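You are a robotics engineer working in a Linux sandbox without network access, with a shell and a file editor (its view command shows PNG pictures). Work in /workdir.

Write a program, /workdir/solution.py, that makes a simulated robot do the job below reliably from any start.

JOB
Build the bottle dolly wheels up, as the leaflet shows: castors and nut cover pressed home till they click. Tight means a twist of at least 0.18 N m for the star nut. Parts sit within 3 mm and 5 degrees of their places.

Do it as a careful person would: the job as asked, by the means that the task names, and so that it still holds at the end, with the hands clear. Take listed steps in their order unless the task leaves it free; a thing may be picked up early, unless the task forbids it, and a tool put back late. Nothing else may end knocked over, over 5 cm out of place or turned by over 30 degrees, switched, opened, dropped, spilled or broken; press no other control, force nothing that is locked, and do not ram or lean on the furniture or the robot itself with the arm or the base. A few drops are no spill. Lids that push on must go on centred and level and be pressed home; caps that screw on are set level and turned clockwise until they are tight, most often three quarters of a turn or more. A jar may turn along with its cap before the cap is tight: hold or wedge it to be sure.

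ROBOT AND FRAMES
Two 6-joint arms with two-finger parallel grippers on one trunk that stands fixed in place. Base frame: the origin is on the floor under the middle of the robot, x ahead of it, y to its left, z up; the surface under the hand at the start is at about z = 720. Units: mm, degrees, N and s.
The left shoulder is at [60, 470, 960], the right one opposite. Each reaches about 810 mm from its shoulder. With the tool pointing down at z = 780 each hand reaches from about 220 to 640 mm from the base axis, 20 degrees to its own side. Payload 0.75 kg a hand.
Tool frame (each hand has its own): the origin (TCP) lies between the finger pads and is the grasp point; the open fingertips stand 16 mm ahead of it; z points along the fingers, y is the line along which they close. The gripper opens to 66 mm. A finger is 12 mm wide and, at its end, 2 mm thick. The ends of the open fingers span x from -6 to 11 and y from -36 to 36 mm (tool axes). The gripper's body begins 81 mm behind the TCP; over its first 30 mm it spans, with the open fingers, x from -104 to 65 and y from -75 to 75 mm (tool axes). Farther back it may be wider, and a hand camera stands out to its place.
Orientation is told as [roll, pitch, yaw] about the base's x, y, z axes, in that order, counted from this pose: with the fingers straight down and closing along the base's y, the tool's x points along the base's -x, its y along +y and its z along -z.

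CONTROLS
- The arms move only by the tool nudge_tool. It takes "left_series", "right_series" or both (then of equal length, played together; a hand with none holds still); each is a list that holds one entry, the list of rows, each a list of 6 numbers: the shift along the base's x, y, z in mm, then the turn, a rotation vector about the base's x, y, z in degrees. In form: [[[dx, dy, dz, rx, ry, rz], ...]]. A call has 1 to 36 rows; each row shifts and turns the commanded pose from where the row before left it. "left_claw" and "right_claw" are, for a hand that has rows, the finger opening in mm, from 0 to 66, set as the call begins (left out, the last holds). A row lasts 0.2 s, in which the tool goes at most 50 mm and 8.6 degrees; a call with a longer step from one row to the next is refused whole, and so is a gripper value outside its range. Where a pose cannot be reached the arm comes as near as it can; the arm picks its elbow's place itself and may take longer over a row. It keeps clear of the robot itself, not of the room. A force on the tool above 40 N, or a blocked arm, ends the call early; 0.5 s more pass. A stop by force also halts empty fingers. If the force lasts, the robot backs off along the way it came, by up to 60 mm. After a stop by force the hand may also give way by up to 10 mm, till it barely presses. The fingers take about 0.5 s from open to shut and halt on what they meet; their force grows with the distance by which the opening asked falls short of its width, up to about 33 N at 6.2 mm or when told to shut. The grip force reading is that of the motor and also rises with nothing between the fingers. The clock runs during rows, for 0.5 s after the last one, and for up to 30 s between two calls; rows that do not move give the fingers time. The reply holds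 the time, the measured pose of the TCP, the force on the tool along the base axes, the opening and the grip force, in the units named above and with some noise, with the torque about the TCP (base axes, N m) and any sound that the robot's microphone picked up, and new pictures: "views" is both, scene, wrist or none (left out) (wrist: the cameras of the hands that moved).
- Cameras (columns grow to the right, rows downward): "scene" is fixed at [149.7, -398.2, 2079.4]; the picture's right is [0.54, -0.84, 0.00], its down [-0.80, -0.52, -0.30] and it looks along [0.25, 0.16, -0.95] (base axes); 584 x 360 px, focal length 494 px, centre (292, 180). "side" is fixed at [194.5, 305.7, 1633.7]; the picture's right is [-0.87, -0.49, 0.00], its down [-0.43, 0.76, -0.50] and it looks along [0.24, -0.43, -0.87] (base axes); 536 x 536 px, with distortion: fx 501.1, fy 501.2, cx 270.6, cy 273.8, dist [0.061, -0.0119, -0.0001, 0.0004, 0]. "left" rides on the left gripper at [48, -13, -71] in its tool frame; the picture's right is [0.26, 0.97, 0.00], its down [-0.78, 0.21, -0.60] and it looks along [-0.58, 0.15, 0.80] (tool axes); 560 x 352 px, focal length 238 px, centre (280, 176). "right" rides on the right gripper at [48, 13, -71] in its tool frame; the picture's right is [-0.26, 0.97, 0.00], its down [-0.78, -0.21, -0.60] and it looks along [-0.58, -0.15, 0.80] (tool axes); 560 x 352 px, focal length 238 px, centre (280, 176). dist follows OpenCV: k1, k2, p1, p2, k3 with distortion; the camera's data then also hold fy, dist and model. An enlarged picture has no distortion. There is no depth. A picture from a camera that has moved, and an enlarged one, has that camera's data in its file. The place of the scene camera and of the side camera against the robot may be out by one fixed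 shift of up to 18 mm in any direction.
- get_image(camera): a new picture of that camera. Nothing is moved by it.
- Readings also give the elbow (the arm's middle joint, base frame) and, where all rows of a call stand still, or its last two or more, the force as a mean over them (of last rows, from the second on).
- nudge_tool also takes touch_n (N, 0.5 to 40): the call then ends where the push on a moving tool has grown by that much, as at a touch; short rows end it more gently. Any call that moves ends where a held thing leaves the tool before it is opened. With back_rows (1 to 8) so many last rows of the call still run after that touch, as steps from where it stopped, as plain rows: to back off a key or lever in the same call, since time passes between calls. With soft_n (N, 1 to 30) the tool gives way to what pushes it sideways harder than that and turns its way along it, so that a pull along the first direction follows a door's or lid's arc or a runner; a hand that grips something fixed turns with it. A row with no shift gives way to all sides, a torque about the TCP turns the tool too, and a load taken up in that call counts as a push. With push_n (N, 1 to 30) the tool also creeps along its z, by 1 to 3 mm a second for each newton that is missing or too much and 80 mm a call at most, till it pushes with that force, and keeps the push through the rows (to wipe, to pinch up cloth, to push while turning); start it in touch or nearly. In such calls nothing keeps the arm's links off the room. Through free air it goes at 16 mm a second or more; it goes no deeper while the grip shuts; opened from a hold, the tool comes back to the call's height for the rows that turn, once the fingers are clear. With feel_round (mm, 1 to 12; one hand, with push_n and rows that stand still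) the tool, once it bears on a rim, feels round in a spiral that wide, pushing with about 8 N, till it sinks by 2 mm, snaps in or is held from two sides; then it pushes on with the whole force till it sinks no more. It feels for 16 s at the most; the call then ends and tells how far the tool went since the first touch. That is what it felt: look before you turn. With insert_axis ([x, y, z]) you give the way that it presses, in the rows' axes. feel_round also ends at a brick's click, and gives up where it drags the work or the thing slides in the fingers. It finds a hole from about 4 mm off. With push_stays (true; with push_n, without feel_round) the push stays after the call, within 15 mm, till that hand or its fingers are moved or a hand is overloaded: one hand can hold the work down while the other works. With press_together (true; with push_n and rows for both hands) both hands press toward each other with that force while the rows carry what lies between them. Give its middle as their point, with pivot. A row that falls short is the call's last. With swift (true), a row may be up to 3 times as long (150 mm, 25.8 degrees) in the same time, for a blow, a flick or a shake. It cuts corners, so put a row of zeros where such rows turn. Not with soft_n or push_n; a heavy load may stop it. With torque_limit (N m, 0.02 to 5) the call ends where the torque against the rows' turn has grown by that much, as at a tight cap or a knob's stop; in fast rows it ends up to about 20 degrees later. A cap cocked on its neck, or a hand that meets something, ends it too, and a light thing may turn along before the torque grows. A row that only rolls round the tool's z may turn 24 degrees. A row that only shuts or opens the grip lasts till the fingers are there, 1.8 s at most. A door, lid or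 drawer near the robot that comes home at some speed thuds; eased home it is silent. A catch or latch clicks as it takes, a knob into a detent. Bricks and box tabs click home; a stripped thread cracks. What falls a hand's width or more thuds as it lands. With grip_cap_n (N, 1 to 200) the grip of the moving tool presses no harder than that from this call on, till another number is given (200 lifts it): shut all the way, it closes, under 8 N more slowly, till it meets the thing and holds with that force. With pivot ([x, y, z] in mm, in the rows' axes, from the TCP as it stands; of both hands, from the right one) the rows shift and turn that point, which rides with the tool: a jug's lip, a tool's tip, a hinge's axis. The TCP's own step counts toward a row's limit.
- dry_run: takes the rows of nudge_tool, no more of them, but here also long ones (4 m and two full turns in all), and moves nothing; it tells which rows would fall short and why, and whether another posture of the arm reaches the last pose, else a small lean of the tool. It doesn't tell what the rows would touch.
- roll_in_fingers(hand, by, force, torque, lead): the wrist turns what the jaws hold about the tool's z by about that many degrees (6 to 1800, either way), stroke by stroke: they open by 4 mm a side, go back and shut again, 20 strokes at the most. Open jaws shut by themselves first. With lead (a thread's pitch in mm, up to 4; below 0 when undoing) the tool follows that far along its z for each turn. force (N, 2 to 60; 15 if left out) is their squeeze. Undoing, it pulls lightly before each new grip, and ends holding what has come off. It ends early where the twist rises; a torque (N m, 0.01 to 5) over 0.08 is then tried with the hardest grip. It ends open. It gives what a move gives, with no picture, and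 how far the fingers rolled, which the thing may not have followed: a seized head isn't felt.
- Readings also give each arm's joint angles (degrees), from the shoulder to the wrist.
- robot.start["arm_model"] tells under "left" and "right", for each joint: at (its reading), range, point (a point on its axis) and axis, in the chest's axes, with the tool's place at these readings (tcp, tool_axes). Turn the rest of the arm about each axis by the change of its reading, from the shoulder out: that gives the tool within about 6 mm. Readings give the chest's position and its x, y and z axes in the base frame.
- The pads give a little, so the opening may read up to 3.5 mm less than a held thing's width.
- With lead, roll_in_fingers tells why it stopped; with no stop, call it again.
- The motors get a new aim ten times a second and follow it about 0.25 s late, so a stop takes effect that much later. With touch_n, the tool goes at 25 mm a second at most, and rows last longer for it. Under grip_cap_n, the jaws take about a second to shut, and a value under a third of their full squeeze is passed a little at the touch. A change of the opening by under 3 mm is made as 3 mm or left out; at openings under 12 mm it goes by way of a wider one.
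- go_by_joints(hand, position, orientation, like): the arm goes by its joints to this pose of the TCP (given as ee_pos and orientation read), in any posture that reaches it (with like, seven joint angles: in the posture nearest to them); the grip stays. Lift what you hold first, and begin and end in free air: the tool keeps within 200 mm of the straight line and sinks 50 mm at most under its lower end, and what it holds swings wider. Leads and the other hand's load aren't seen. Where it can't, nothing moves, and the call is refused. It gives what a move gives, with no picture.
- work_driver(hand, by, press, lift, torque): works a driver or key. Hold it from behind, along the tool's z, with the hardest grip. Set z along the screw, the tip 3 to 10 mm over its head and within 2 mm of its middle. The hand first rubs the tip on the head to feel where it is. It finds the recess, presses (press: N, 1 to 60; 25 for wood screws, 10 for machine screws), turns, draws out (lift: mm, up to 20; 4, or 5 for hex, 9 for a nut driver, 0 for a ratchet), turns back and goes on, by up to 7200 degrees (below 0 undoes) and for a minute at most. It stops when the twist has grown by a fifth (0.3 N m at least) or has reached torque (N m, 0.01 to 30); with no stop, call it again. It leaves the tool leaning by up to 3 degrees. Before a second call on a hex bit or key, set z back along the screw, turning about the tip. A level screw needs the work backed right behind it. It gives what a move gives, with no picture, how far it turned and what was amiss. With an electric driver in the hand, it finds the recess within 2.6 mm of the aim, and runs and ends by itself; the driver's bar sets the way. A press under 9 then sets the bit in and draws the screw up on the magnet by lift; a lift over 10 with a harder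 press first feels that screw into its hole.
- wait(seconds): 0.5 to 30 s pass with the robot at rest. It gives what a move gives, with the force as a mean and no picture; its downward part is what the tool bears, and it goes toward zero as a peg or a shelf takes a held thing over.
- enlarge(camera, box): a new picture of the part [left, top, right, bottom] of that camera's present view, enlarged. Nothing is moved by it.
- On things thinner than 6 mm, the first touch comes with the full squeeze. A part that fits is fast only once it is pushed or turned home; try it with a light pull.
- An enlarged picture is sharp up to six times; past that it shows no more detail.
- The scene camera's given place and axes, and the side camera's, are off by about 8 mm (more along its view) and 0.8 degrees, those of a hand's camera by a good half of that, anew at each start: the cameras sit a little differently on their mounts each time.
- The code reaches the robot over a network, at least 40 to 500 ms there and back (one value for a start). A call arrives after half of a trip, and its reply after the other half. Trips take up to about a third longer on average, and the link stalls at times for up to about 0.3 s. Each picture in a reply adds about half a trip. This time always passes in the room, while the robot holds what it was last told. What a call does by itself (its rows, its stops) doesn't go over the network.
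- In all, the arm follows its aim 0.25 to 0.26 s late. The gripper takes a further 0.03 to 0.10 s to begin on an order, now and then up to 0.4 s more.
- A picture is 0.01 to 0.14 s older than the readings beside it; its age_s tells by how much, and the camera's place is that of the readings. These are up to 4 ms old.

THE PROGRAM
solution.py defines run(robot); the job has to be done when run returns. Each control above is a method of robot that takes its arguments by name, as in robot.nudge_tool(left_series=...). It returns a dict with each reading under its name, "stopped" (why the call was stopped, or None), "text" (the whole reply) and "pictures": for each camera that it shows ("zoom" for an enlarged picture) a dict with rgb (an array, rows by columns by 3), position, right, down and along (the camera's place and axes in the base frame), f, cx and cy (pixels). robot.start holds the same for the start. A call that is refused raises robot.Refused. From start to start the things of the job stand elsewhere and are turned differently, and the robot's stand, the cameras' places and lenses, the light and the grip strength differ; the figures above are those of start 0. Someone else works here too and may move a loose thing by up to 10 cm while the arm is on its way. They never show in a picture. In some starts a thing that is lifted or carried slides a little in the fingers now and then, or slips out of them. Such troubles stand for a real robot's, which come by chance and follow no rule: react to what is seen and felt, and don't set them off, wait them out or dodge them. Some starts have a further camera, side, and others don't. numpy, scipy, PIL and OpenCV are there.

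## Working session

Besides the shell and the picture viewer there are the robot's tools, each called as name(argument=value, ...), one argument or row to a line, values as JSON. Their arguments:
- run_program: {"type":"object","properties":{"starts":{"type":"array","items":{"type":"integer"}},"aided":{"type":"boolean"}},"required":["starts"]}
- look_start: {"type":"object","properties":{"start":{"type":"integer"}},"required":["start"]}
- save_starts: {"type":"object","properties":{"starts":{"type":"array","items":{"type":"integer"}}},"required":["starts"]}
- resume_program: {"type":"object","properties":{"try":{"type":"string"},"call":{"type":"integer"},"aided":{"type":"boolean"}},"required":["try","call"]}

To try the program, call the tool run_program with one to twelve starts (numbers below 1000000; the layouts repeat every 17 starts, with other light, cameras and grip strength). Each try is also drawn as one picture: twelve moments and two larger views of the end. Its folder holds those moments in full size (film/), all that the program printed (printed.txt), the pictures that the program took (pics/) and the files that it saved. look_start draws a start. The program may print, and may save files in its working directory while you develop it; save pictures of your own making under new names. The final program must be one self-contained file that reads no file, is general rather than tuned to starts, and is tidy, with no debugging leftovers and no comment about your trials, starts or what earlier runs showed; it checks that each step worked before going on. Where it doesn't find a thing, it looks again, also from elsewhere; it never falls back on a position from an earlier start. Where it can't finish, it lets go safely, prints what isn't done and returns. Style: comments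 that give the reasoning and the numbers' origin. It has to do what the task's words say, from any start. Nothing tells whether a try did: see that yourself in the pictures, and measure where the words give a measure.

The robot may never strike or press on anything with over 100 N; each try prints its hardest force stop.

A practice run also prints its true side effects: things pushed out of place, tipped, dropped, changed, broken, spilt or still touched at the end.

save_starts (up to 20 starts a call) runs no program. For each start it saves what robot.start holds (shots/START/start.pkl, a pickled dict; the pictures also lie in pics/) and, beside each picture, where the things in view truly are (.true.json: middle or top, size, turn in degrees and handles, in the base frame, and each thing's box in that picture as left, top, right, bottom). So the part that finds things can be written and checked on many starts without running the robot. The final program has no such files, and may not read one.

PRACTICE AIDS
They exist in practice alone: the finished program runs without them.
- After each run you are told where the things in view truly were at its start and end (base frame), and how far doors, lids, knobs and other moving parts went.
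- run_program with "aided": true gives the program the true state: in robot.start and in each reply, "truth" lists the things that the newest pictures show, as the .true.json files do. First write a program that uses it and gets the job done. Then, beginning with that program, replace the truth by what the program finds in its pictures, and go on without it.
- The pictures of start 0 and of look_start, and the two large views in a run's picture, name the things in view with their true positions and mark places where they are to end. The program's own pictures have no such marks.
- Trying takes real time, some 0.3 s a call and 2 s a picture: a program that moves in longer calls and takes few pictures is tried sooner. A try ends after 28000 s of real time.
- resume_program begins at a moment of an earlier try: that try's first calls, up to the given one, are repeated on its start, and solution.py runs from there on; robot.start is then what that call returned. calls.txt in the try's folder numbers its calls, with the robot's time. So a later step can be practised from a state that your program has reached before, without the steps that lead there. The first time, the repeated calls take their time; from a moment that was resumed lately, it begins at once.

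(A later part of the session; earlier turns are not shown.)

run_program(
  starts=[204,205,206,207,208,213,214,216,217,218,219,220],
)

```text
start 204: the program ran to its end; ended at 1210 s after 759 calls; force stops 0; side effects: none; picture: runs/066_start204/film.png
truly, at the start (base frame, mm): dolly hub middle [528.0, -112.0, 745.0], turned -108.0 degrees; dolly arm middle [408.0, 231.0, 736.0], turned -97.0 degrees; dolly arm middle [464.0, 225.0, 736.0], turned -97.0 degrees; dolly arm middle [520.0, 218.0, 736.0], turned -97.0 degrees; dolly arm middle [575.0, 212.0, 736.0], turned -97.0 degrees; dolly arm middle [631.0, 205.0, 736.0], turned -97.0 degrees; clamp plate middle [430.0, -355.0, 731.0], turned -90.0 degrees; star nut middle [395.0, -455.0, 734.0], turned -90.0 degrees; nut cover middle [465.0, -455.0, 729.0], turned -90.0 degrees; castor middle [543.0, -333.0, 755.0], turned 0.0 degrees; castor middle [530.0, -545.0, 734.0], turned -107.0 degrees; castor middle [543.0, -457.0, 755.0], turned 0.0 degrees; castor middle [693.0, -314.0, 734.0], turned -131.0 degrees; castor middle [640.0, -463.0, 755.0], turned 155.0 degrees; first castor wheel middle [550.0, -333.0, 778.0], turned to -0.0 degrees (shut 0.0, open 360.0); third castor wheel middle [550.0, -457.0, 778.0], turned to 0.0 degrees (shut 0.0, open 360.0)
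truly, at the end (base frame, mm): dolly hub middle [461.0, -84.0, 745.0], turned -72.0 degrees; dolly arm middle [545.0, -56.0, 733.0], turned 19.0 degrees; dolly arm middle [377.0, -57.0, 733.0], turned 162.0 degrees; dolly arm middle [460.0, 4.0, 733.0], turned 91.0 degrees; dolly arm middle [513.0, -156.0, 733.0], turned -54.0 degrees; dolly arm middle [410.0, -157.0, 733.0], turned -125.0 degrees; clamp plate middle [461.0, -84.0, 754.0], turned 115.0 degrees; star nut middle [461.0, -84.0, 772.0], turned 168.0 degrees; nut cover middle [461.0, -84.0, 783.0], turned 54.0 degrees; castor middle [380.0, -199.0, 759.0], turned -124.0 degrees; castor middle [327.0, -41.0, 759.0], turned 161.0 degrees; castor middle [594.0, -39.0, 759.0], turned 22.0 degrees; castor middle [459.0, 56.0, 759.0], turned 90.0 degrees; castor middle [543.0, -198.0, 759.0], turned -55.0 degrees
truly, parts that move: first castor wheel turns from 0 (shut) to 360 (open) degrees: -0 at the start, -0.2 to -0 on the way, -0.2 at the end; third castor wheel turns from 0 (shut) to 360 (open) degrees: 0 at the start, -0.3 to 0 on the way, -0.3 at the end; second castor wheel turns from 0 (shut) to 360 (open) degrees: 0 at the start, -3.2 to 0 on the way, -3.2 at the end; fourth castor wheel turns from 0 (shut) to 360 (open) degrees: -18.9 at the start, -18.9 to -18.3 on the way, -18.3 at the end; fifth castor wheel turns from 0 (shut) to 360 (open) degrees: -0.1 at the start, -0.6 to -0.1 on the way, -0.6 at the end
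The dolly is built.

start 205: the program ran to its end; ended at 1309 s after 839 calls; force stops 0; side effects: none; picture: runs/066_start205/film.png
truly, at the start (base frame, mm): dolly hub middle [400.0, -39.0, 745.0], turned 170.0 degrees; dolly arm middle [264.0, 284.0, 736.0], turned -105.0 degrees; dolly arm middle [318.0, 269.0, 736.0], turned -105.0 degrees; dolly arm middle [372.0, 255.0, 736.0], turned -105.0 degrees; dolly arm middle [426.0, 240.0, 736.0], turned -105.0 degrees; dolly arm middle [480.0, 226.0, 736.0], turned -105.0 degrees; clamp plate middle [254.0, -341.0, 731.0], turned -93.0 degrees; star nut middle [248.0, -438.0, 734.0], turned -86.0 degrees; nut cover middle [318.0, -434.0, 729.0], turned -86.0 degrees; castor middle [524.0, -253.0, 736.0], turned 48.0 degrees; castor middle [392.0, -369.0, 755.0], turned 4.0 degrees; castor middle [395.0, -431.0, 755.0], turned 4.0 degrees; castor middle [343.0, -324.0, 738.0], turned -170.0 degrees; castor middle [463.0, -396.0, 755.0], turned 4.0 degrees; second castor wheel middle [399.0, -368.0, 778.0], turned to -0.0 degrees (shut 0.0, open 360.0); fifth castor wheel middle [471.0, -395.0, 778.0], turned to -0.0 degrees (shut 0.0, open 360.0)
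truly, at the end (base frame, mm): dolly hub middle [370.0, -25.0, 745.0], turned -25.0 degrees; dolly arm middle [408.0, 55.0, 733.0], turned 65.0 degrees; dolly arm middle [306.0, 37.0, 733.0], turned 135.0 degrees; dolly arm middle [293.0, -68.0, 733.0], turned -150.0 degrees; dolly arm middle [458.0, -35.0, 733.0], turned -6.0 degrees; dolly arm middle [387.0, -112.0, 733.0], turned -78.0 degrees; clamp plate middle [370.0, -25.0, 754.0], turned -86.0 degrees; star nut middle [370.0, -25.0, 772.0], turned 57.0 degrees; nut cover middle [370.0, -25.0, 783.0], turned -33.0 degrees; castor middle [510.0, -41.0, 759.0], turned -6.0 degrees; castor middle [248.0, -94.0, 759.0], turned -150.0 degrees; castor middle [430.0, 102.0, 759.0], turned 64.0 degrees; castor middle [269.0, 73.0, 759.0], turned 137.0 degrees; castor middle [398.0, -163.0, 759.0], turned -77.0 degrees; cabinet top panel middle [284.0, -865.0, 740.0], turned -94.0 degrees; loose right pink cabinet door middle [642.0, 677.0, 855.0], turned 132.0 degrees
truly, parts that move: second castor wheel turns from 0 (shut) to 360 (open) degrees: -0 at the start, -0 to -0 on the way, -0 at the end; fifth castor wheel turns from 0 (shut) to 360 (open) degrees: -0 at the start, -0 to -0 on the way, 0 at the end; third castor wheel turns from 0 (shut) to 360 (open) degrees: -0 at the start, -0 to -0 on the way, 0 at the end; first castor wheel turns from 0 (shut) to 360 (open) degrees: 2.8 at the start, -9 to 2.8 on the way, -8.3 at the end; fourth castor wheel turns from 0 (shut) to 360 (open) degrees: 0 at the start, -0.8 to 2.7 on the way, -0.4 at the end
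The dolly is built.

start 206: the program ran to its end; ended at 1332 s after 860 calls; force stops 0; side effects: none; picture: runs/066_start206/film.png
truly, at the start (base frame, mm): dolly hub middle [412.0, -33.0, 745.0], turned 179.0 degrees; dolly arm middle [266.0, 270.0, 736.0], turned -89.0 degrees; dolly arm middle [322.0, 271.0, 736.0], turned -89.0 degrees; dolly arm middle [378.0, 272.0, 736.0], turned -89.0 degrees; dolly arm middle [434.0, 273.0, 736.0], turned -89.0 degrees; dolly arm middle [490.0, 275.0, 736.0], turned -89.0 degrees; clamp plate middle [280.0, -305.0, 731.0], turned -90.0 degrees; star nut middle [227.0, -404.0, 734.0], turned 84.0 degrees; nut cover middle [315.0, -405.0, 729.0], turned -90.0 degrees; castor middle [388.0, -214.0, 734.0], turned -117.0 degrees; castor middle [393.0, -345.0, 755.0], turned 0.0 degrees; castor middle [495.0, -225.0, 737.0], turned -102.0 degrees; castor middle [463.0, -314.0, 755.0], turned 0.0 degrees; castor middle [463.0, -376.0, 755.0], turned 0.0 degrees; fourth castor wheel middle [470.0, -314.0, 778.0], turned to -0.0 degrees (shut 0.0, open 360.0); second castor wheel middle [400.0, -345.0, 778.0], turned to -0.0 degrees (shut 0.0, open 360.0)
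truly, at the end (base frame, mm): dolly hub middle [359.0, -3.0, 745.0], turned 18.0 degrees; dolly arm middle [270.0, -3.0, 733.0], turned -180.0 degrees; dolly arm middle [333.0, 82.0, 733.0], turned 107.0 degrees; dolly arm middle [431.0, 49.0, 733.0], turned 36.0 degrees; dolly arm middle [332.0, -87.0, 733.0], turned -107.0 degrees; dolly arm middle [431.0, -55.0, 733.0], turned -35.0 degrees; clamp plate middle [359.0, -2.0, 754.0], turned -59.0 degrees; star nut middle [359.0, -3.0, 772.0], turned -82.0 degrees; nut cover middle [359.0, -3.0, 783.0], turned 4.0 degrees; castor middle [318.0, 132.0, 759.0], turned 106.0 degrees; castor middle [317.0, -137.0, 759.0], turned -106.0 degrees; castor middle [472.0, 80.0, 759.0], turned 35.0 degrees; castor middle [474.0, -84.0, 759.0], turned -33.0 degrees; castor middle [218.0, -3.0, 759.0], turned -178.0 degrees; cabinet top panel middle [284.0, -865.0, 740.0], turned -94.0 degrees; loose right pink cabinet door middle [642.0, 677.0, 855.0], turned 132.0 degrees
truly, parts that move: fourth castor wheel turns from 0 (shut) to 360 (open) degrees: -0 at the start, -0 to -0 on the way, 0 at the end; second castor wheel turns from 0 (shut) to 360 (open) degrees: -0 at the start, -0 to -0 on the way, 0 at the end; third castor wheel turns from 0 (shut) to 360 (open) degrees: -2.9 at the start, -4.9 to -2.9 on the way, -4.8 at the end; first castor wheel turns from 0 (shut) to 360 (open) degrees: 0 at the start, 0 to 3.2 on the way, 3.2 at the end; fifth castor wheel turns from 0 (shut) to 360 (open) degrees: 0 at the start, 0 to 0 on the way, -0 at the end
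The dolly is built.

start 207: the program ran to its end; ended at 1520 s after 889 calls; force stops 0; side effects: none; picture: runs/066_start207/film.png
truly, at the start (base frame, mm): dolly hub middle [405.0, -58.0, 745.0], turned 77.0 degrees; dolly arm middle [285.0, 234.0, 736.0], turned -86.0 degrees; dolly arm middle [341.0, 238.0, 736.0], turned -86.0 degrees; dolly arm middle [397.0, 242.0, 736.0], turned -86.0 degrees; dolly arm middle [452.0, 247.0, 736.0], turned -86.0 degrees; dolly arm middle [508.0, 251.0, 736.0], turned -86.0 degrees; clamp plate middle [309.0, -308.0, 731.0], turned -8.0 degrees; star nut middle [295.0, -405.0, 734.0], turned -90.0 degrees; nut cover middle [365.0, -405.0, 729.0], turned -90.0 degrees; castor middle [394.0, -324.0, 738.0], turned -34.0 degrees; castor middle [593.0, -304.0, 735.0], turned 114.0 degrees; castor middle [328.0, -495.0, 734.0], turned 141.0 degrees; castor middle [563.0, -226.0, 736.0], turned 137.0 degrees; castor middle [541.0, -418.0, 755.0], turned 154.0 degrees; dolly arm tray middle [396.0, 244.0, 726.0], turned -86.0 degrees; first castor wheel middle [387.0, -347.0, 738.0], turned to 0.0 degrees (shut 0.0, open 360.0)
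truly, at the end (base frame, mm): dolly hub middle [385.0, -28.0, 745.0], turned 141.0 degrees; dolly arm middle [390.0, 60.0, 733.0], turned 87.0 degrees; dolly arm middle [470.0, -4.0, 733.0], turned 16.0 degrees; dolly arm middle [434.0, -102.0, 733.0], turned -56.0 degrees; dolly arm middle [330.0, -98.0, 733.0], turned -128.0 degrees; dolly arm middle [303.0, 5.0, 733.0], turned 158.0 degrees; clamp plate middle [385.0, -29.0, 754.0], turned -68.0 degrees; star nut middle [385.0, -28.0, 772.0], turned -49.0 degrees; nut cover middle [385.0, -28.0, 783.0], turned -135.0 degrees; castor middle [255.0, 25.0, 759.0], turned 158.0 degrees; castor middle [393.0, 112.0, 759.0], turned 87.0 degrees; castor middle [520.0, 10.0, 759.0], turned 15.0 degrees; castor middle [463.0, -145.0, 759.0], turned -57.0 degrees; castor middle [298.0, -139.0, 759.0], turned -126.0 degrees; cabinet top panel middle [334.0, -865.0, 740.0], turned -94.0 degrees
truly, parts that move: first castor wheel turns from 0 (shut) to 360 (open) degrees: 0 at the start, -2.7 to 1.3 on the way, -2.2 at the end; fifth castor wheel turns from 0 (shut) to 360 (open) degrees: -0.4 at the start, -0.7 to -0.4 on the way, -0.7 at the end; third castor wheel turns from 0 (shut) to 360 (open) degrees: -4.2 at the start, -4.7 to -4.2 on the way, -4.6 at the end; fourth castor wheel turns from 0 (shut) to 360 (open) degrees: 3.1 at the start, 2.7 to 3.1 on the way, 2.7 at the end; second castor wheel turns from 0 (shut) to 360 (open) degrees: 23.4 at the start, 22.4 to 23.4 on the way, 22.4 at the end
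The dolly is built.

start 208: the program ran to its end; ended at 1096 s after 703 calls; force stops 0; side effects: none; picture: runs/066_start208/film.png
truly, at the start (base frame, mm): dolly hub middle [422.0, -16.0, 745.0], turned -73.0 degrees; dolly arm middle [308.0, 286.0, 736.0], turned -94.0 degrees; dolly arm middle [364.0, 282.0, 736.0], turned -94.0 degrees; dolly arm middle [420.0, 279.0, 736.0], turned -94.0 degrees; dolly arm middle [476.0, 275.0, 736.0], turned -94.0 degrees; dolly arm middle [532.0, 271.0, 736.0], turned -94.0 degrees; clamp plate middle [306.0, -299.0, 731.0], turned -126.0 degrees; star nut middle [293.0, -427.0, 734.0], turned -177.0 degrees; nut cover middle [350.0, -409.0, 729.0], turned -89.0 degrees; castor middle [538.0, -228.0, 742.0], turned 120.0 degrees; castor middle [426.0, -347.0, 755.0], turned 1.0 degrees; castor middle [528.0, -513.0, 735.0], turned -163.0 degrees; castor middle [525.0, -315.0, 753.0], turned -180.0 degrees; castor middle [563.0, -360.0, 736.0], turned -52.0 degrees; second castor wheel middle [433.0, -347.0, 778.0], turned to -0.0 degrees (shut 0.0, open 360.0); fourth castor wheel middle [513.0, -317.0, 773.0], turned to -0.0 degrees (shut 0.0, open 360.0)
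truly, at the end (base frame, mm): dolly hub middle [355.0, 2.0, 745.0], turned 94.0 degrees; dolly arm middle [422.0, 60.0, 733.0], turned 41.0 degrees; dolly arm middle [323.0, 85.0, 733.0], turned 111.0 degrees; dolly arm middle [431.0, -44.0, 733.0], turned -31.0 degrees; dolly arm middle [335.0, -84.0, 733.0], turned -103.0 degrees; dolly arm middle [267.0, -3.0, 733.0], turned -177.0 degrees; clamp plate middle [355.0, 2.0, 754.0], turned -143.0 degrees; star nut middle [355.0, 2.0, 772.0], turned -100.0 degrees; nut cover middle [355.0, 2.0, 783.0], turned -75.0 degrees; castor middle [305.0, 133.0, 759.0], turned 109.0 degrees; castor middle [215.0, -6.0, 759.0], turned -176.0 degrees; castor middle [461.0, 95.0, 759.0], turned 41.0 degrees; castor middle [324.0, -135.0, 759.0], turned -102.0 degrees; castor middle [476.0, -70.0, 759.0], turned -32.0 degrees; cabinet top panel middle [334.0, -865.0, 740.0], turned -94.0 degrees
truly, parts that move: second castor wheel turns from 0 (shut) to 360 (open) degrees: -0 at the start, -0 to -0 on the way, 0 at the end; fourth castor wheel turns from 0 (shut) to 360 (open) degrees: -0 at the start, -0 to -0 on the way, 0 at the end; third castor wheel turns from 0 (shut) to 360 (open) degrees: 2.9 at the start, 2.9 to 3.2 on the way, 3.2 at the end; first castor wheel turns from 0 (shut) to 360 (open) degrees: -6.5 at the start, -16.1 to -6.5 on the way, -12.9 at the end; fifth castor wheel turns from 0 (shut) to 360 (open) degrees: -28.4 at the start, -29 to -28.4 on the way, -29 at the end
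The dolly is built.

start 213: the program ran to its end; ended at 1418 s after 902 calls; force stops 0; side effects: none; picture: runs/066_start213/film.png
truly, at the start (base frame, mm): dolly hub middle [562.0, -89.0, 745.0], turned -49.0 degrees; dolly arm middle [428.0, 228.0, 736.0], turned -84.0 degrees; dolly arm middle [484.0, 234.0, 736.0], turned -84.0 degrees; dolly arm middle [540.0, 239.0, 736.0], turned -84.0 degrees; dolly arm middle [595.0, 245.0, 736.0], turned -84.0 degrees; dolly arm middle [651.0, 250.0, 736.0], turned -84.0 degrees; clamp plate middle [430.0, -319.0, 731.0], turned -95.0 degrees; star nut middle [384.0, -429.0, 734.0], turned -16.0 degrees; nut cover middle [457.0, -437.0, 729.0], turned 34.0 degrees; castor middle [544.0, -307.0, 755.0], turned -5.0 degrees; castor middle [539.0, -369.0, 755.0], turned -5.0 degrees; castor middle [534.0, -430.0, 755.0], turned -5.0 degrees; castor middle [660.0, -312.0, 747.0], turned 178.0 degrees; castor middle [606.0, -406.0, 755.0], turned -5.0 degrees; first castor wheel middle [552.0, -307.0, 778.0], turned to -0.0 degrees (shut 0.0, open 360.0); second castor wheel middle [546.0, -369.0, 778.0], turned to 0.0 degrees (shut 0.0, open 360.0)
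truly, at the end (base frame, mm): dolly hub middle [449.0, -59.0, 745.0], turned -157.0 degrees; dolly arm middle [467.0, 28.0, 733.0], turned 79.0 degrees; dolly arm middle [483.0, -140.0, 733.0], turned -68.0 degrees; dolly arm middle [537.0, -51.0, 733.0], turned 5.0 degrees; dolly arm middle [372.0, -14.0, 733.0], turned 150.0 degrees; dolly arm middle [382.0, -116.0, 733.0], turned -140.0 degrees; clamp plate middle [449.0, -58.0, 754.0], turned 27.0 degrees; star nut middle [449.0, -59.0, 772.0], turned -72.0 degrees; nut cover middle [449.0, -59.0, 783.0], turned 104.0 degrees; castor middle [342.0, -150.0, 759.0], turned -141.0 degrees; castor middle [503.0, -188.0, 759.0], turned -67.0 degrees; castor middle [589.0, -46.0, 759.0], turned 5.0 degrees; castor middle [478.0, 79.0, 759.0], turned 78.0 degrees; castor middle [328.0, 12.0, 759.0], turned 149.0 degrees; cabinet top panel middle [434.0, -865.0, 740.0], turned -94.0 degrees
truly, parts that move: first castor wheel turns from 0 (shut) to 360 (open) degrees: -0 at the start, -0.9 to -0 on the way, -0.9 at the end; second castor wheel turns from 0 (shut) to 360 (open) degrees: 0 at the start, -0.9 to 0 on the way, -0.9 at the end; third castor wheel turns from 0 (shut) to 360 (open) degrees: 0 at the start, 0 to 0.5 on the way, 0.5 at the end; fourth castor wheel turns from 0 (shut) to 360 (open) degrees: -7 at the start, -9.3 to -7 on the way, -9.3 at the end; fifth castor wheel turns from 0 (shut) to 360 (open) degrees: 0 at the start, 0 to 0 on the way, 0 at the end
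The dolly is built.

start 214: the program ran to its end; ended at 1600 s after 947 calls; force stops 0; side effects: none; picture: runs/066_start214/film.png
truly, at the start (base frame, mm): dolly hub middle [444.0, -104.0, 745.0], turned 32.0 degrees; dolly arm middle [381.0, 135.0, 736.0], turned -81.0 degrees; dolly arm middle [436.0, 143.0, 736.0], turned -81.0 degrees; dolly arm middle [492.0, 152.0, 736.0], turned -81.0 degrees; dolly arm middle [547.0, 160.0, 736.0], turned -81.0 degrees; dolly arm middle [602.0, 169.0, 736.0], turned -81.0 degrees; clamp plate middle [380.0, -405.0, 731.0], turned -90.0 degrees; star nut middle [345.0, -505.0, 734.0], turned -90.0 degrees; nut cover middle [413.0, -492.0, 729.0], turned 71.0 degrees; castor middle [493.0, -383.0, 755.0], turned 0.0 degrees; castor middle [424.0, -309.0, 734.0], turned -113.0 degrees; castor middle [489.0, -586.0, 734.0], turned 52.0 degrees; castor middle [654.0, -367.0, 734.0], turned 13.0 degrees; castor middle [563.0, -476.0, 755.0], turned 0.0 degrees; second castor wheel middle [401.0, -307.0, 734.0], turned to 0.0 degrees (shut 0.0, open 360.0); first castor wheel middle [500.0, -383.0, 778.0], turned to 0.0 degrees (shut 0.0, open 360.0)
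truly, at the end (base frame, mm): dolly hub middle [422.0, -129.0, 745.0], turned -136.0 degrees; dolly arm middle [409.0, -40.0, 733.0], turned 98.0 degrees; dolly arm middle [501.0, -89.0, 733.0], turned 26.0 degrees; dolly arm middle [484.0, -192.0, 733.0], turned -45.0 degrees; dolly arm middle [335.0, -113.0, 733.0], turned 169.0 degrees; dolly arm middle [381.0, -207.0, 733.0], turned -117.0 degrees; clamp plate middle [422.0, -129.0, 754.0], turned 112.0 degrees; star nut middle [422.0, -129.0, 772.0], turned -157.0 degrees; nut cover middle [422.0, -129.0, 783.0], turned -149.0 degrees; castor middle [520.0, -229.0, 759.0], turned -47.0 degrees; castor middle [284.0, -103.0, 759.0], turned 168.0 degrees; castor middle [358.0, -254.0, 759.0], turned -117.0 degrees; castor middle [402.0, 11.0, 759.0], turned 97.0 degrees; castor middle [548.0, -66.0, 759.0], turned 29.0 degrees
truly, parts that move: second castor wheel turns from 0 (shut) to 360 (open) degrees: 0 at the start, 0 to 0.6 on the way, 0.6 at the end; first castor wheel turns from 0 (shut) to 360 (open) degrees: 0 at the start, -0.1 to 0 on the way, -0.1 at the end; third castor wheel turns from 0 (shut) to 360 (open) degrees: 0 at the start, -0.6 to 0 on the way, -0.6 at the end; fifth castor wheel turns from 0 (shut) to 360 (open) degrees: -0 at the start, -0 to -0 on the way, -0 at the end; fourth castor wheel turns from 0 (shut) to 360 (open) degrees: -30 at the start, -34.2 to -30 on the way, -34.2 at the end
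The dolly is built.

start 216: the program ran to its end; ended at 1148 s after 785 calls; force stops 0; side effects: none; picture: runs/066_start216/film.png
truly, at the start (base frame, mm): dolly hub middle [290.0, -71.0, 745.0], turned -131.0 degrees; dolly arm middle [229.0, 232.0, 736.0], turned -106.0 degrees; dolly arm middle [282.0, 217.0, 736.0], turned -106.0 degrees; dolly arm middle [336.0, 201.0, 736.0], turned -106.0 degrees; dolly arm middle [390.0, 185.0, 736.0], turned -106.0 degrees; dolly arm middle [444.0, 170.0, 736.0], turned -106.0 degrees; clamp plate middle [234.0, -345.0, 731.0], turned -3.0 degrees; star nut middle [195.0, -455.0, 734.0], turned -90.0 degrees; nut cover middle [271.0, -430.0, 729.0], turned -60.0 degrees; castor middle [343.0, -333.0, 755.0], turned 0.0 degrees; castor middle [477.0, -456.0, 737.0], turned 157.0 degrees; castor middle [343.0, -457.0, 755.0], turned 0.0 degrees; castor middle [451.0, -307.0, 745.0], turned -50.0 degrees; castor middle [413.0, -426.0, 755.0], turned 0.0 degrees; fifth castor wheel middle [420.0, -426.0, 778.0], turned to -0.0 degrees (shut 0.0, open 360.0); third castor wheel middle [350.0, -457.0, 778.0], turned to -0.0 degrees (shut 0.0, open 360.0)
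truly, at the end (base frame, mm): dolly hub middle [367.0, -93.0, 745.0], turned 116.0 degrees; dolly arm middle [306.0, -29.0, 733.0], turned 133.0 degrees; dolly arm middle [287.0, -133.0, 733.0], turned -153.0 degrees; dolly arm middle [454.0, -109.0, 733.0], turned -10.0 degrees; dolly arm middle [408.0, -15.0, 733.0], turned 62.0 degrees; dolly arm middle [379.0, -181.0, 733.0], turned -81.0 degrees; clamp plate middle [366.0, -94.0, 754.0], turned 77.0 degrees; star nut middle [367.0, -93.0, 772.0], turned 152.0 degrees; nut cover middle [367.0, -93.0, 783.0], turned 29.0 degrees; castor middle [241.0, -156.0, 759.0], turned -155.0 degrees; castor middle [271.0, 9.0, 759.0], turned 132.0 degrees; castor middle [387.0, -232.0, 759.0], turned -83.0 degrees; castor middle [433.0, 31.0, 759.0], turned 61.0 degrees; castor middle [505.0, -118.0, 759.0], turned -9.0 degrees; loose right pink cabinet door middle [592.0, 627.0, 855.0], turned 132.0 degrees; castor tray middle [302.0, -398.0, 732.0], turned -90.0 degrees
truly, parts that move: fifth castor wheel turns from 0 (shut) to 360 (open) degrees: -0 at the start, -0 to -0 on the way, 0 at the end; third castor wheel turns from 0 (shut) to 360 (open) degrees: -0 at the start, -0.2 to -0 on the way, -0.2 at the end; first castor wheel turns from 0 (shut) to 360 (open) degrees: -0 at the start, -0 to -0 on the way, -0 at the end; fourth castor wheel turns from 0 (shut) to 360 (open) degrees: -5.3 at the start, -97.8 to -4.3 on the way, -97.6 at the end; second castor wheel turns from 0 (shut) to 360 (open) degrees: -11.7 at the start, -12.5 to -11.7 on the way, -12.5 at the end
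The dolly is built.

start 217: the program ran to its end; ended at 1298 s after 846 calls; force stops 0; side effects: none; picture: runs/066_start217/film.png
truly, at the start (base frame, mm): dolly hub middle [432.0, -49.0, 745.0], turned 16.0 degrees; dolly arm middle [334.0, 228.0, 736.0], turned -82.0 degrees; dolly arm middle [389.0, 236.0, 736.0], turned -82.0 degrees; dolly arm middle [445.0, 245.0, 736.0], turned -82.0 degrees; dolly arm middle [500.0, 253.0, 736.0], turned -82.0 degrees; dolly arm middle [555.0, 261.0, 736.0], turned -82.0 degrees; clamp plate middle [327.0, -295.0, 731.0], turned -96.0 degrees; star nut middle [281.0, -391.0, 734.0], turned -96.0 degrees; nut cover middle [376.0, -421.0, 729.0], turned -105.0 degrees; castor middle [441.0, -286.0, 755.0], turned -6.0 degrees; castor middle [541.0, -206.0, 734.0], turned -155.0 degrees; castor middle [428.0, -409.0, 755.0], turned -6.0 degrees; castor middle [579.0, -327.0, 734.0], turned 33.0 degrees; castor middle [625.0, -407.0, 735.0], turned 80.0 degrees; third castor wheel middle [435.0, -410.0, 778.0], turned to -0.0 degrees (shut 0.0, open 360.0); first castor wheel middle [448.0, -287.0, 778.0], turned to -0.0 degrees (shut 0.0, open 360.0)
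truly, at the end (base frame, mm): dolly hub middle [363.0, -43.0, 745.0], turned 30.0 degrees; dolly arm middle [444.0, -78.0, 733.0], turned -23.0 degrees; dolly arm middle [353.0, -131.0, 733.0], turned -97.0 degrees; dolly arm middle [421.0, 24.0, 733.0], turned 49.0 degrees; dolly arm middle [318.0, 35.0, 733.0], turned 120.0 degrees; dolly arm middle [276.0, -62.0, 733.0], turned -167.0 degrees; clamp plate middle [363.0, -42.0, 754.0], turned 152.0 degrees; star nut middle [363.0, -43.0, 772.0], turned -114.0 degrees; nut cover middle [363.0, -43.0, 783.0], turned 174.0 degrees; castor middle [292.0, 80.0, 759.0], turned 121.0 degrees; castor middle [456.0, 63.0, 759.0], turned 48.0 degrees; castor middle [492.0, -99.0, 759.0], turned -23.0 degrees; castor middle [225.0, -74.0, 759.0], turned -167.0 degrees; castor middle [347.0, -182.0, 759.0], turned -98.0 degrees; cabinet top panel middle [334.0, -865.0, 740.0], turned -94.0 degrees
truly, parts that move: third castor wheel turns from 0 (shut) to 360 (open) degrees: -0 at the start, -0.6 to -0 on the way, -0.6 at the end; first castor wheel turns from 0 (shut) to 360 (open) degrees: -0 at the start, -0 to 0.2 on the way, 0.2 at the end; second castor wheel turns from 0 (shut) to 360 (open) degrees: 0 at the start, -19.3 to 18.2 on the way, -18.3 at the end; fourth castor wheel turns from 0 (shut) to 360 (open) degrees: -6.7 at the start, -7.6 to -6.7 on the way, -7.6 at the end; fifth castor wheel turns from 0 (shut) to 360 (open) degrees: 41.4 at the start, 38.2 to 42.8 on the way, 38.2 at the end
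The dolly is built.

start 218: the program ran to its end; ended at 1127 s after 754 calls; force stops 0; side effects: none; picture: runs/066_start218/film.png
truly, at the start (base frame, mm): dolly hub middle [434.0, 57.0, 745.0], turned 112.0 degrees; dolly arm middle [340.0, 331.0, 736.0], turned -95.0 degrees; dolly arm middle [395.0, 326.0, 736.0], turned -95.0 degrees; dolly arm middle [451.0, 321.0, 736.0], turned -95.0 degrees; dolly arm middle [507.0, 316.0, 736.0], turned -95.0 degrees; dolly arm middle [563.0, 311.0, 736.0], turned -95.0 degrees; clamp plate middle [379.0, -236.0, 731.0], turned -91.0 degrees; star nut middle [343.0, -335.0, 734.0], turned -91.0 degrees; nut cover middle [430.0, -352.0, 729.0], turned 141.0 degrees; castor middle [492.0, -216.0, 755.0], turned -1.0 degrees; castor middle [491.0, -278.0, 755.0], turned -1.0 degrees; castor middle [490.0, -340.0, 755.0], turned -1.0 degrees; castor middle [562.0, -248.0, 755.0], turned -1.0 degrees; castor middle [561.0, -310.0, 755.0], turned -1.0 degrees; second castor wheel middle [499.0, -278.0, 778.0], turned to 0.0 degrees (shut 0.0, open 360.0); first castor wheel middle [500.0, -216.0, 778.0], turned to 0.0 degrees (shut 0.0, open 360.0)
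truly, at the end (base frame, mm): dolly hub middle [394.0, -9.0, 745.0], turned 59.0 degrees; dolly arm middle [429.0, -91.0, 733.0], turned -66.0 degrees; dolly arm middle [327.0, -68.0, 733.0], turned -138.0 degrees; dolly arm middle [414.0, 77.0, 733.0], turned 77.0 degrees; dolly arm middle [482.0, -2.0, 733.0], turned 4.0 degrees; dolly arm middle [317.0, 35.0, 733.0], turned 151.0 degrees; clamp plate middle [394.0, -9.0, 754.0], turned 73.0 degrees; star nut middle [394.0, -9.0, 772.0], turned -166.0 degrees; nut cover middle [394.0, -9.0, 783.0], turned -103.0 degrees; castor middle [450.0, -138.0, 759.0], turned -68.0 degrees; castor middle [534.0, 1.0, 759.0], turned 4.0 degrees; castor middle [426.0, 128.0, 759.0], turned 77.0 degrees; castor middle [289.0, -103.0, 759.0], turned -140.0 degrees; castor middle [272.0, 61.0, 759.0], turned 149.0 degrees; cabinet top panel middle [384.0, -815.0, 740.0], turned -94.0 degrees
truly, parts that move: second castor wheel turns from 0 (shut) to 360 (open) degrees: 0 at the start, 0 to 0 on the way, 0 at the end; first castor wheel turns from 0 (shut) to 360 (open) degrees: 0 at the start, 0 to 0 on the way, 0 at the end; fourth castor wheel turns from 0 (shut) to 360 (open) degrees: 0 at the start, 0 to 0 on the way, 0 at the end; third castor wheel turns from 0 (shut) to 360 (open) degrees: -0 at the start, -0.1 to -0 on the way, -0.1 at the end; fifth castor wheel turns from 0 (shut) to 360 (open) degrees: -0 at the start, -0.1 to 0.2 on the way, -0.1 at the end
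The dolly is built.

start 219: the program ran to its end; ended at 1271 s after 791 calls; force stops 0; side effects: none; picture: runs/066_start219/film.png
truly, at the start (base frame, mm): dolly hub middle [389.0, -139.0, 745.0], turned -81.0 degrees; dolly arm middle [339.0, 114.0, 736.0], turned -76.0 degrees; dolly arm middle [394.0, 128.0, 736.0], turned -76.0 degrees; dolly arm middle [448.0, 141.0, 736.0], turned -76.0 degrees; dolly arm middle [502.0, 154.0, 736.0], turned -76.0 degrees; dolly arm middle [557.0, 167.0, 736.0], turned -76.0 degrees; clamp plate middle [376.0, -374.0, 731.0], turned -98.0 degrees; star nut middle [328.0, -468.0, 734.0], turned -98.0 degrees; nut cover middle [396.0, -491.0, 729.0], turned -99.0 degrees; castor middle [490.0, -367.0, 755.0], turned -8.0 degrees; castor middle [482.0, -428.0, 755.0], turned -8.0 degrees; castor middle [474.0, -490.0, 755.0], turned -8.0 degrees; castor middle [556.0, -407.0, 755.0], turned -8.0 degrees; castor middle [599.0, -527.0, 742.0], turned -85.0 degrees; second castor wheel middle [489.0, -429.0, 778.0], turned to 0.0 degrees (shut 0.0, open 360.0); first castor wheel middle [498.0, -368.0, 778.0], turned to 0.0 degrees (shut 0.0, open 360.0)
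truly, at the end (base frame, mm): dolly hub middle [413.0, -141.0, 745.0], turned -137.0 degrees; dolly arm middle [371.0, -219.0, 733.0], turned -118.0 degrees; dolly arm middle [494.0, -104.0, 733.0], turned 25.0 degrees; dolly arm middle [403.0, -53.0, 733.0], turned 96.0 degrees; dolly arm middle [473.0, -206.0, 733.0], turned -48.0 degrees; dolly arm middle [326.0, -124.0, 733.0], turned 169.0 degrees; clamp plate middle [414.0, -141.0, 754.0], turned -3.0 degrees; star nut middle [413.0, -141.0, 772.0], turned 78.0 degrees; nut cover middle [413.0, -141.0, 783.0], turned 12.0 degrees; castor middle [346.0, -264.0, 759.0], turned -119.0 degrees; castor middle [541.0, -82.0, 759.0], turned 26.0 degrees; castor middle [508.0, -245.0, 759.0], turned -47.0 degrees; castor middle [275.0, -114.0, 759.0], turned 169.0 degrees; castor middle [398.0, -1.0, 759.0], turned 94.0 degrees
truly, parts that move: second castor wheel turns from 0 (shut) to 360 (open) degrees: 0 at the start, 0 to 0 on the way, -0 at the end; first castor wheel turns from 0 (shut) to 360 (open) degrees: 0 at the start, 0 to 0 on the way, 0 at the end; third castor wheel turns from 0 (shut) to 360 (open) degrees: -0 at the start, -0 to -0 on the way, 0 at the end; fourth castor wheel turns from 0 (shut) to 360 (open) degrees: 0 at the start, 0 to 0 on the way, -0 at the end; fifth castor wheel turns from 0 (shut) to 360 (open) degrees: 0.6 at the start, 0 to 0.6 on the way, 0 at the end
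The dolly is built.

start 220: the program ran to its end; ended at 1489 s after 829 calls; force stops 0; side effects: none; picture: runs/066_start220/film.png
truly, at the start (base frame, mm): dolly hub middle [559.0, -48.0, 745.0], turned 154.0 degrees; dolly arm middle [389.0, 227.0, 736.0], turned -91.0 degrees; dolly arm middle [444.0, 226.0, 736.0], turned -91.0 degrees; dolly arm middle [500.0, 224.0, 736.0], turned -91.0 degrees; dolly arm middle [556.0, 223.0, 736.0], turned -91.0 degrees; dolly arm middle [612.0, 222.0, 736.0], turned -91.0 degrees; clamp plate middle [453.0, -313.0, 731.0], turned 94.0 degrees; star nut middle [395.0, -423.0, 734.0], turned -90.0 degrees; nut cover middle [494.0, -416.0, 729.0], turned 82.0 degrees; castor middle [368.0, -361.0, 739.0], turned -20.0 degrees; castor middle [542.0, -362.0, 755.0], turned 0.0 degrees; castor middle [542.0, -424.0, 755.0], turned 0.0 degrees; castor middle [674.0, -306.0, 740.0], turned -59.0 degrees; castor middle [612.0, -393.0, 755.0], turned 0.0 degrees; second castor wheel middle [549.0, -362.0, 778.0], turned to -0.0 degrees (shut 0.0, open 360.0); first castor wheel middle [367.0, -384.0, 739.0], turned to 1.3 degrees (shut 0.0, open 360.0)
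truly, at the end (base frame, mm): dolly hub middle [463.0, -71.0, 745.0], turned 69.0 degrees; dolly arm middle [409.0, -141.0, 733.0], turned -128.0 degrees; dolly arm middle [549.0, -48.0, 733.0], turned 16.0 degrees; dolly arm middle [467.0, 18.0, 733.0], turned 88.0 degrees; dolly arm middle [511.0, -146.0, 733.0], turned -58.0 degrees; dolly arm middle [380.0, -39.0, 733.0], turned 159.0 degrees; clamp plate middle [463.0, -71.0, 754.0], turned -152.0 degrees; star nut middle [463.0, -71.0, 772.0], turned 69.0 degrees; nut cover middle [463.0, -71.0, 783.0], turned -177.0 degrees; castor middle [332.0, -21.0, 759.0], turned 159.0 degrees; castor middle [377.0, -182.0, 759.0], turned -128.0 degrees; castor middle [599.0, -33.0, 759.0], turned 18.0 degrees; castor middle [468.0, 70.0, 759.0], turned 89.0 degrees; castor middle [538.0, -190.0, 759.0], turned -57.0 degrees; cabinet top panel middle [434.0, -865.0, 740.0], turned -94.0 degrees
truly, parts that move: second castor wheel turns from 0 (shut) to 360 (open) degrees: -0 at the start, -0 to 0.1 on the way, 0.1 at the end; first castor wheel turns from 0 (shut) to 360 (open) degrees: 1.3 at the start, 1.3 to 2.3 on the way, 1.7 at the end; fourth castor wheel turns from 0 (shut) to 360 (open) degrees: -14.8 at the start, -19.5 to -14.8 on the way, -19.5 at the end; third castor wheel turns from 0 (shut) to 360 (open) degrees: -0 at the start, -0.1 to -0 on the way, -0.1 at the end; fifth castor wheel turns from 0 (shut) to 360 (open) degrees: 0 at the start, 0 to 0.1 on the way, 0.1 at the end
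The dolly is built.
```

```bash
cd /workdir
python3 - <<'E'
import glob,cv2,numpy as np
rows=[]
for d in sorted(glob.glob('runs/066_*')):
    f=cv2.imread(d+'/film.png'); a=np.hstack([f[0:200,0:320],f[400:600,960:1280]]).copy()
    cv2.putText(a,d[-3:],(280,190),0,0.8,(0,0,255),2); rows.append(a)
cv2.imwrite('view/a.png',np.vstack([np.hstack(rows[i:i+2]) for i in range(0,12,2)]))
E
ls runs/066_start204 | head; for d in runs/066_*; do echo $d $(tail -1 $d/printed.txt) $(grep -ci 'thud' $d/calls.txt); done; sed -n 1,5p runs/066_start204/calls.txt | cut -c1-250
```

```text
calls.txt
film
film.png
pics
printed.txt
solution.py
runs/066_start204 The dolly is built. 0
runs/066_start205 The dolly is built. 0
runs/066_start206 The dolly is built. 0
runs/066_start207 The dolly is built. 0
runs/066_start208 The dolly is built. 0
runs/066_start213 The dolly is built. 0
runs/066_start214 The dolly is built. 0
runs/066_start216 The dolly is built. 0
runs/066_start217 The dolly is built. 0
runs/066_start218 The dolly is built. 0
runs/066_start219 The dolly is built. 0
runs/066_start220 The dolly is built. 0
1 5.0 s nudge_tool
2 7.5 s nudge_tool
3 7.7 s enlarge
4 8.1 s enlarge
5 8.7 s enlarge
```

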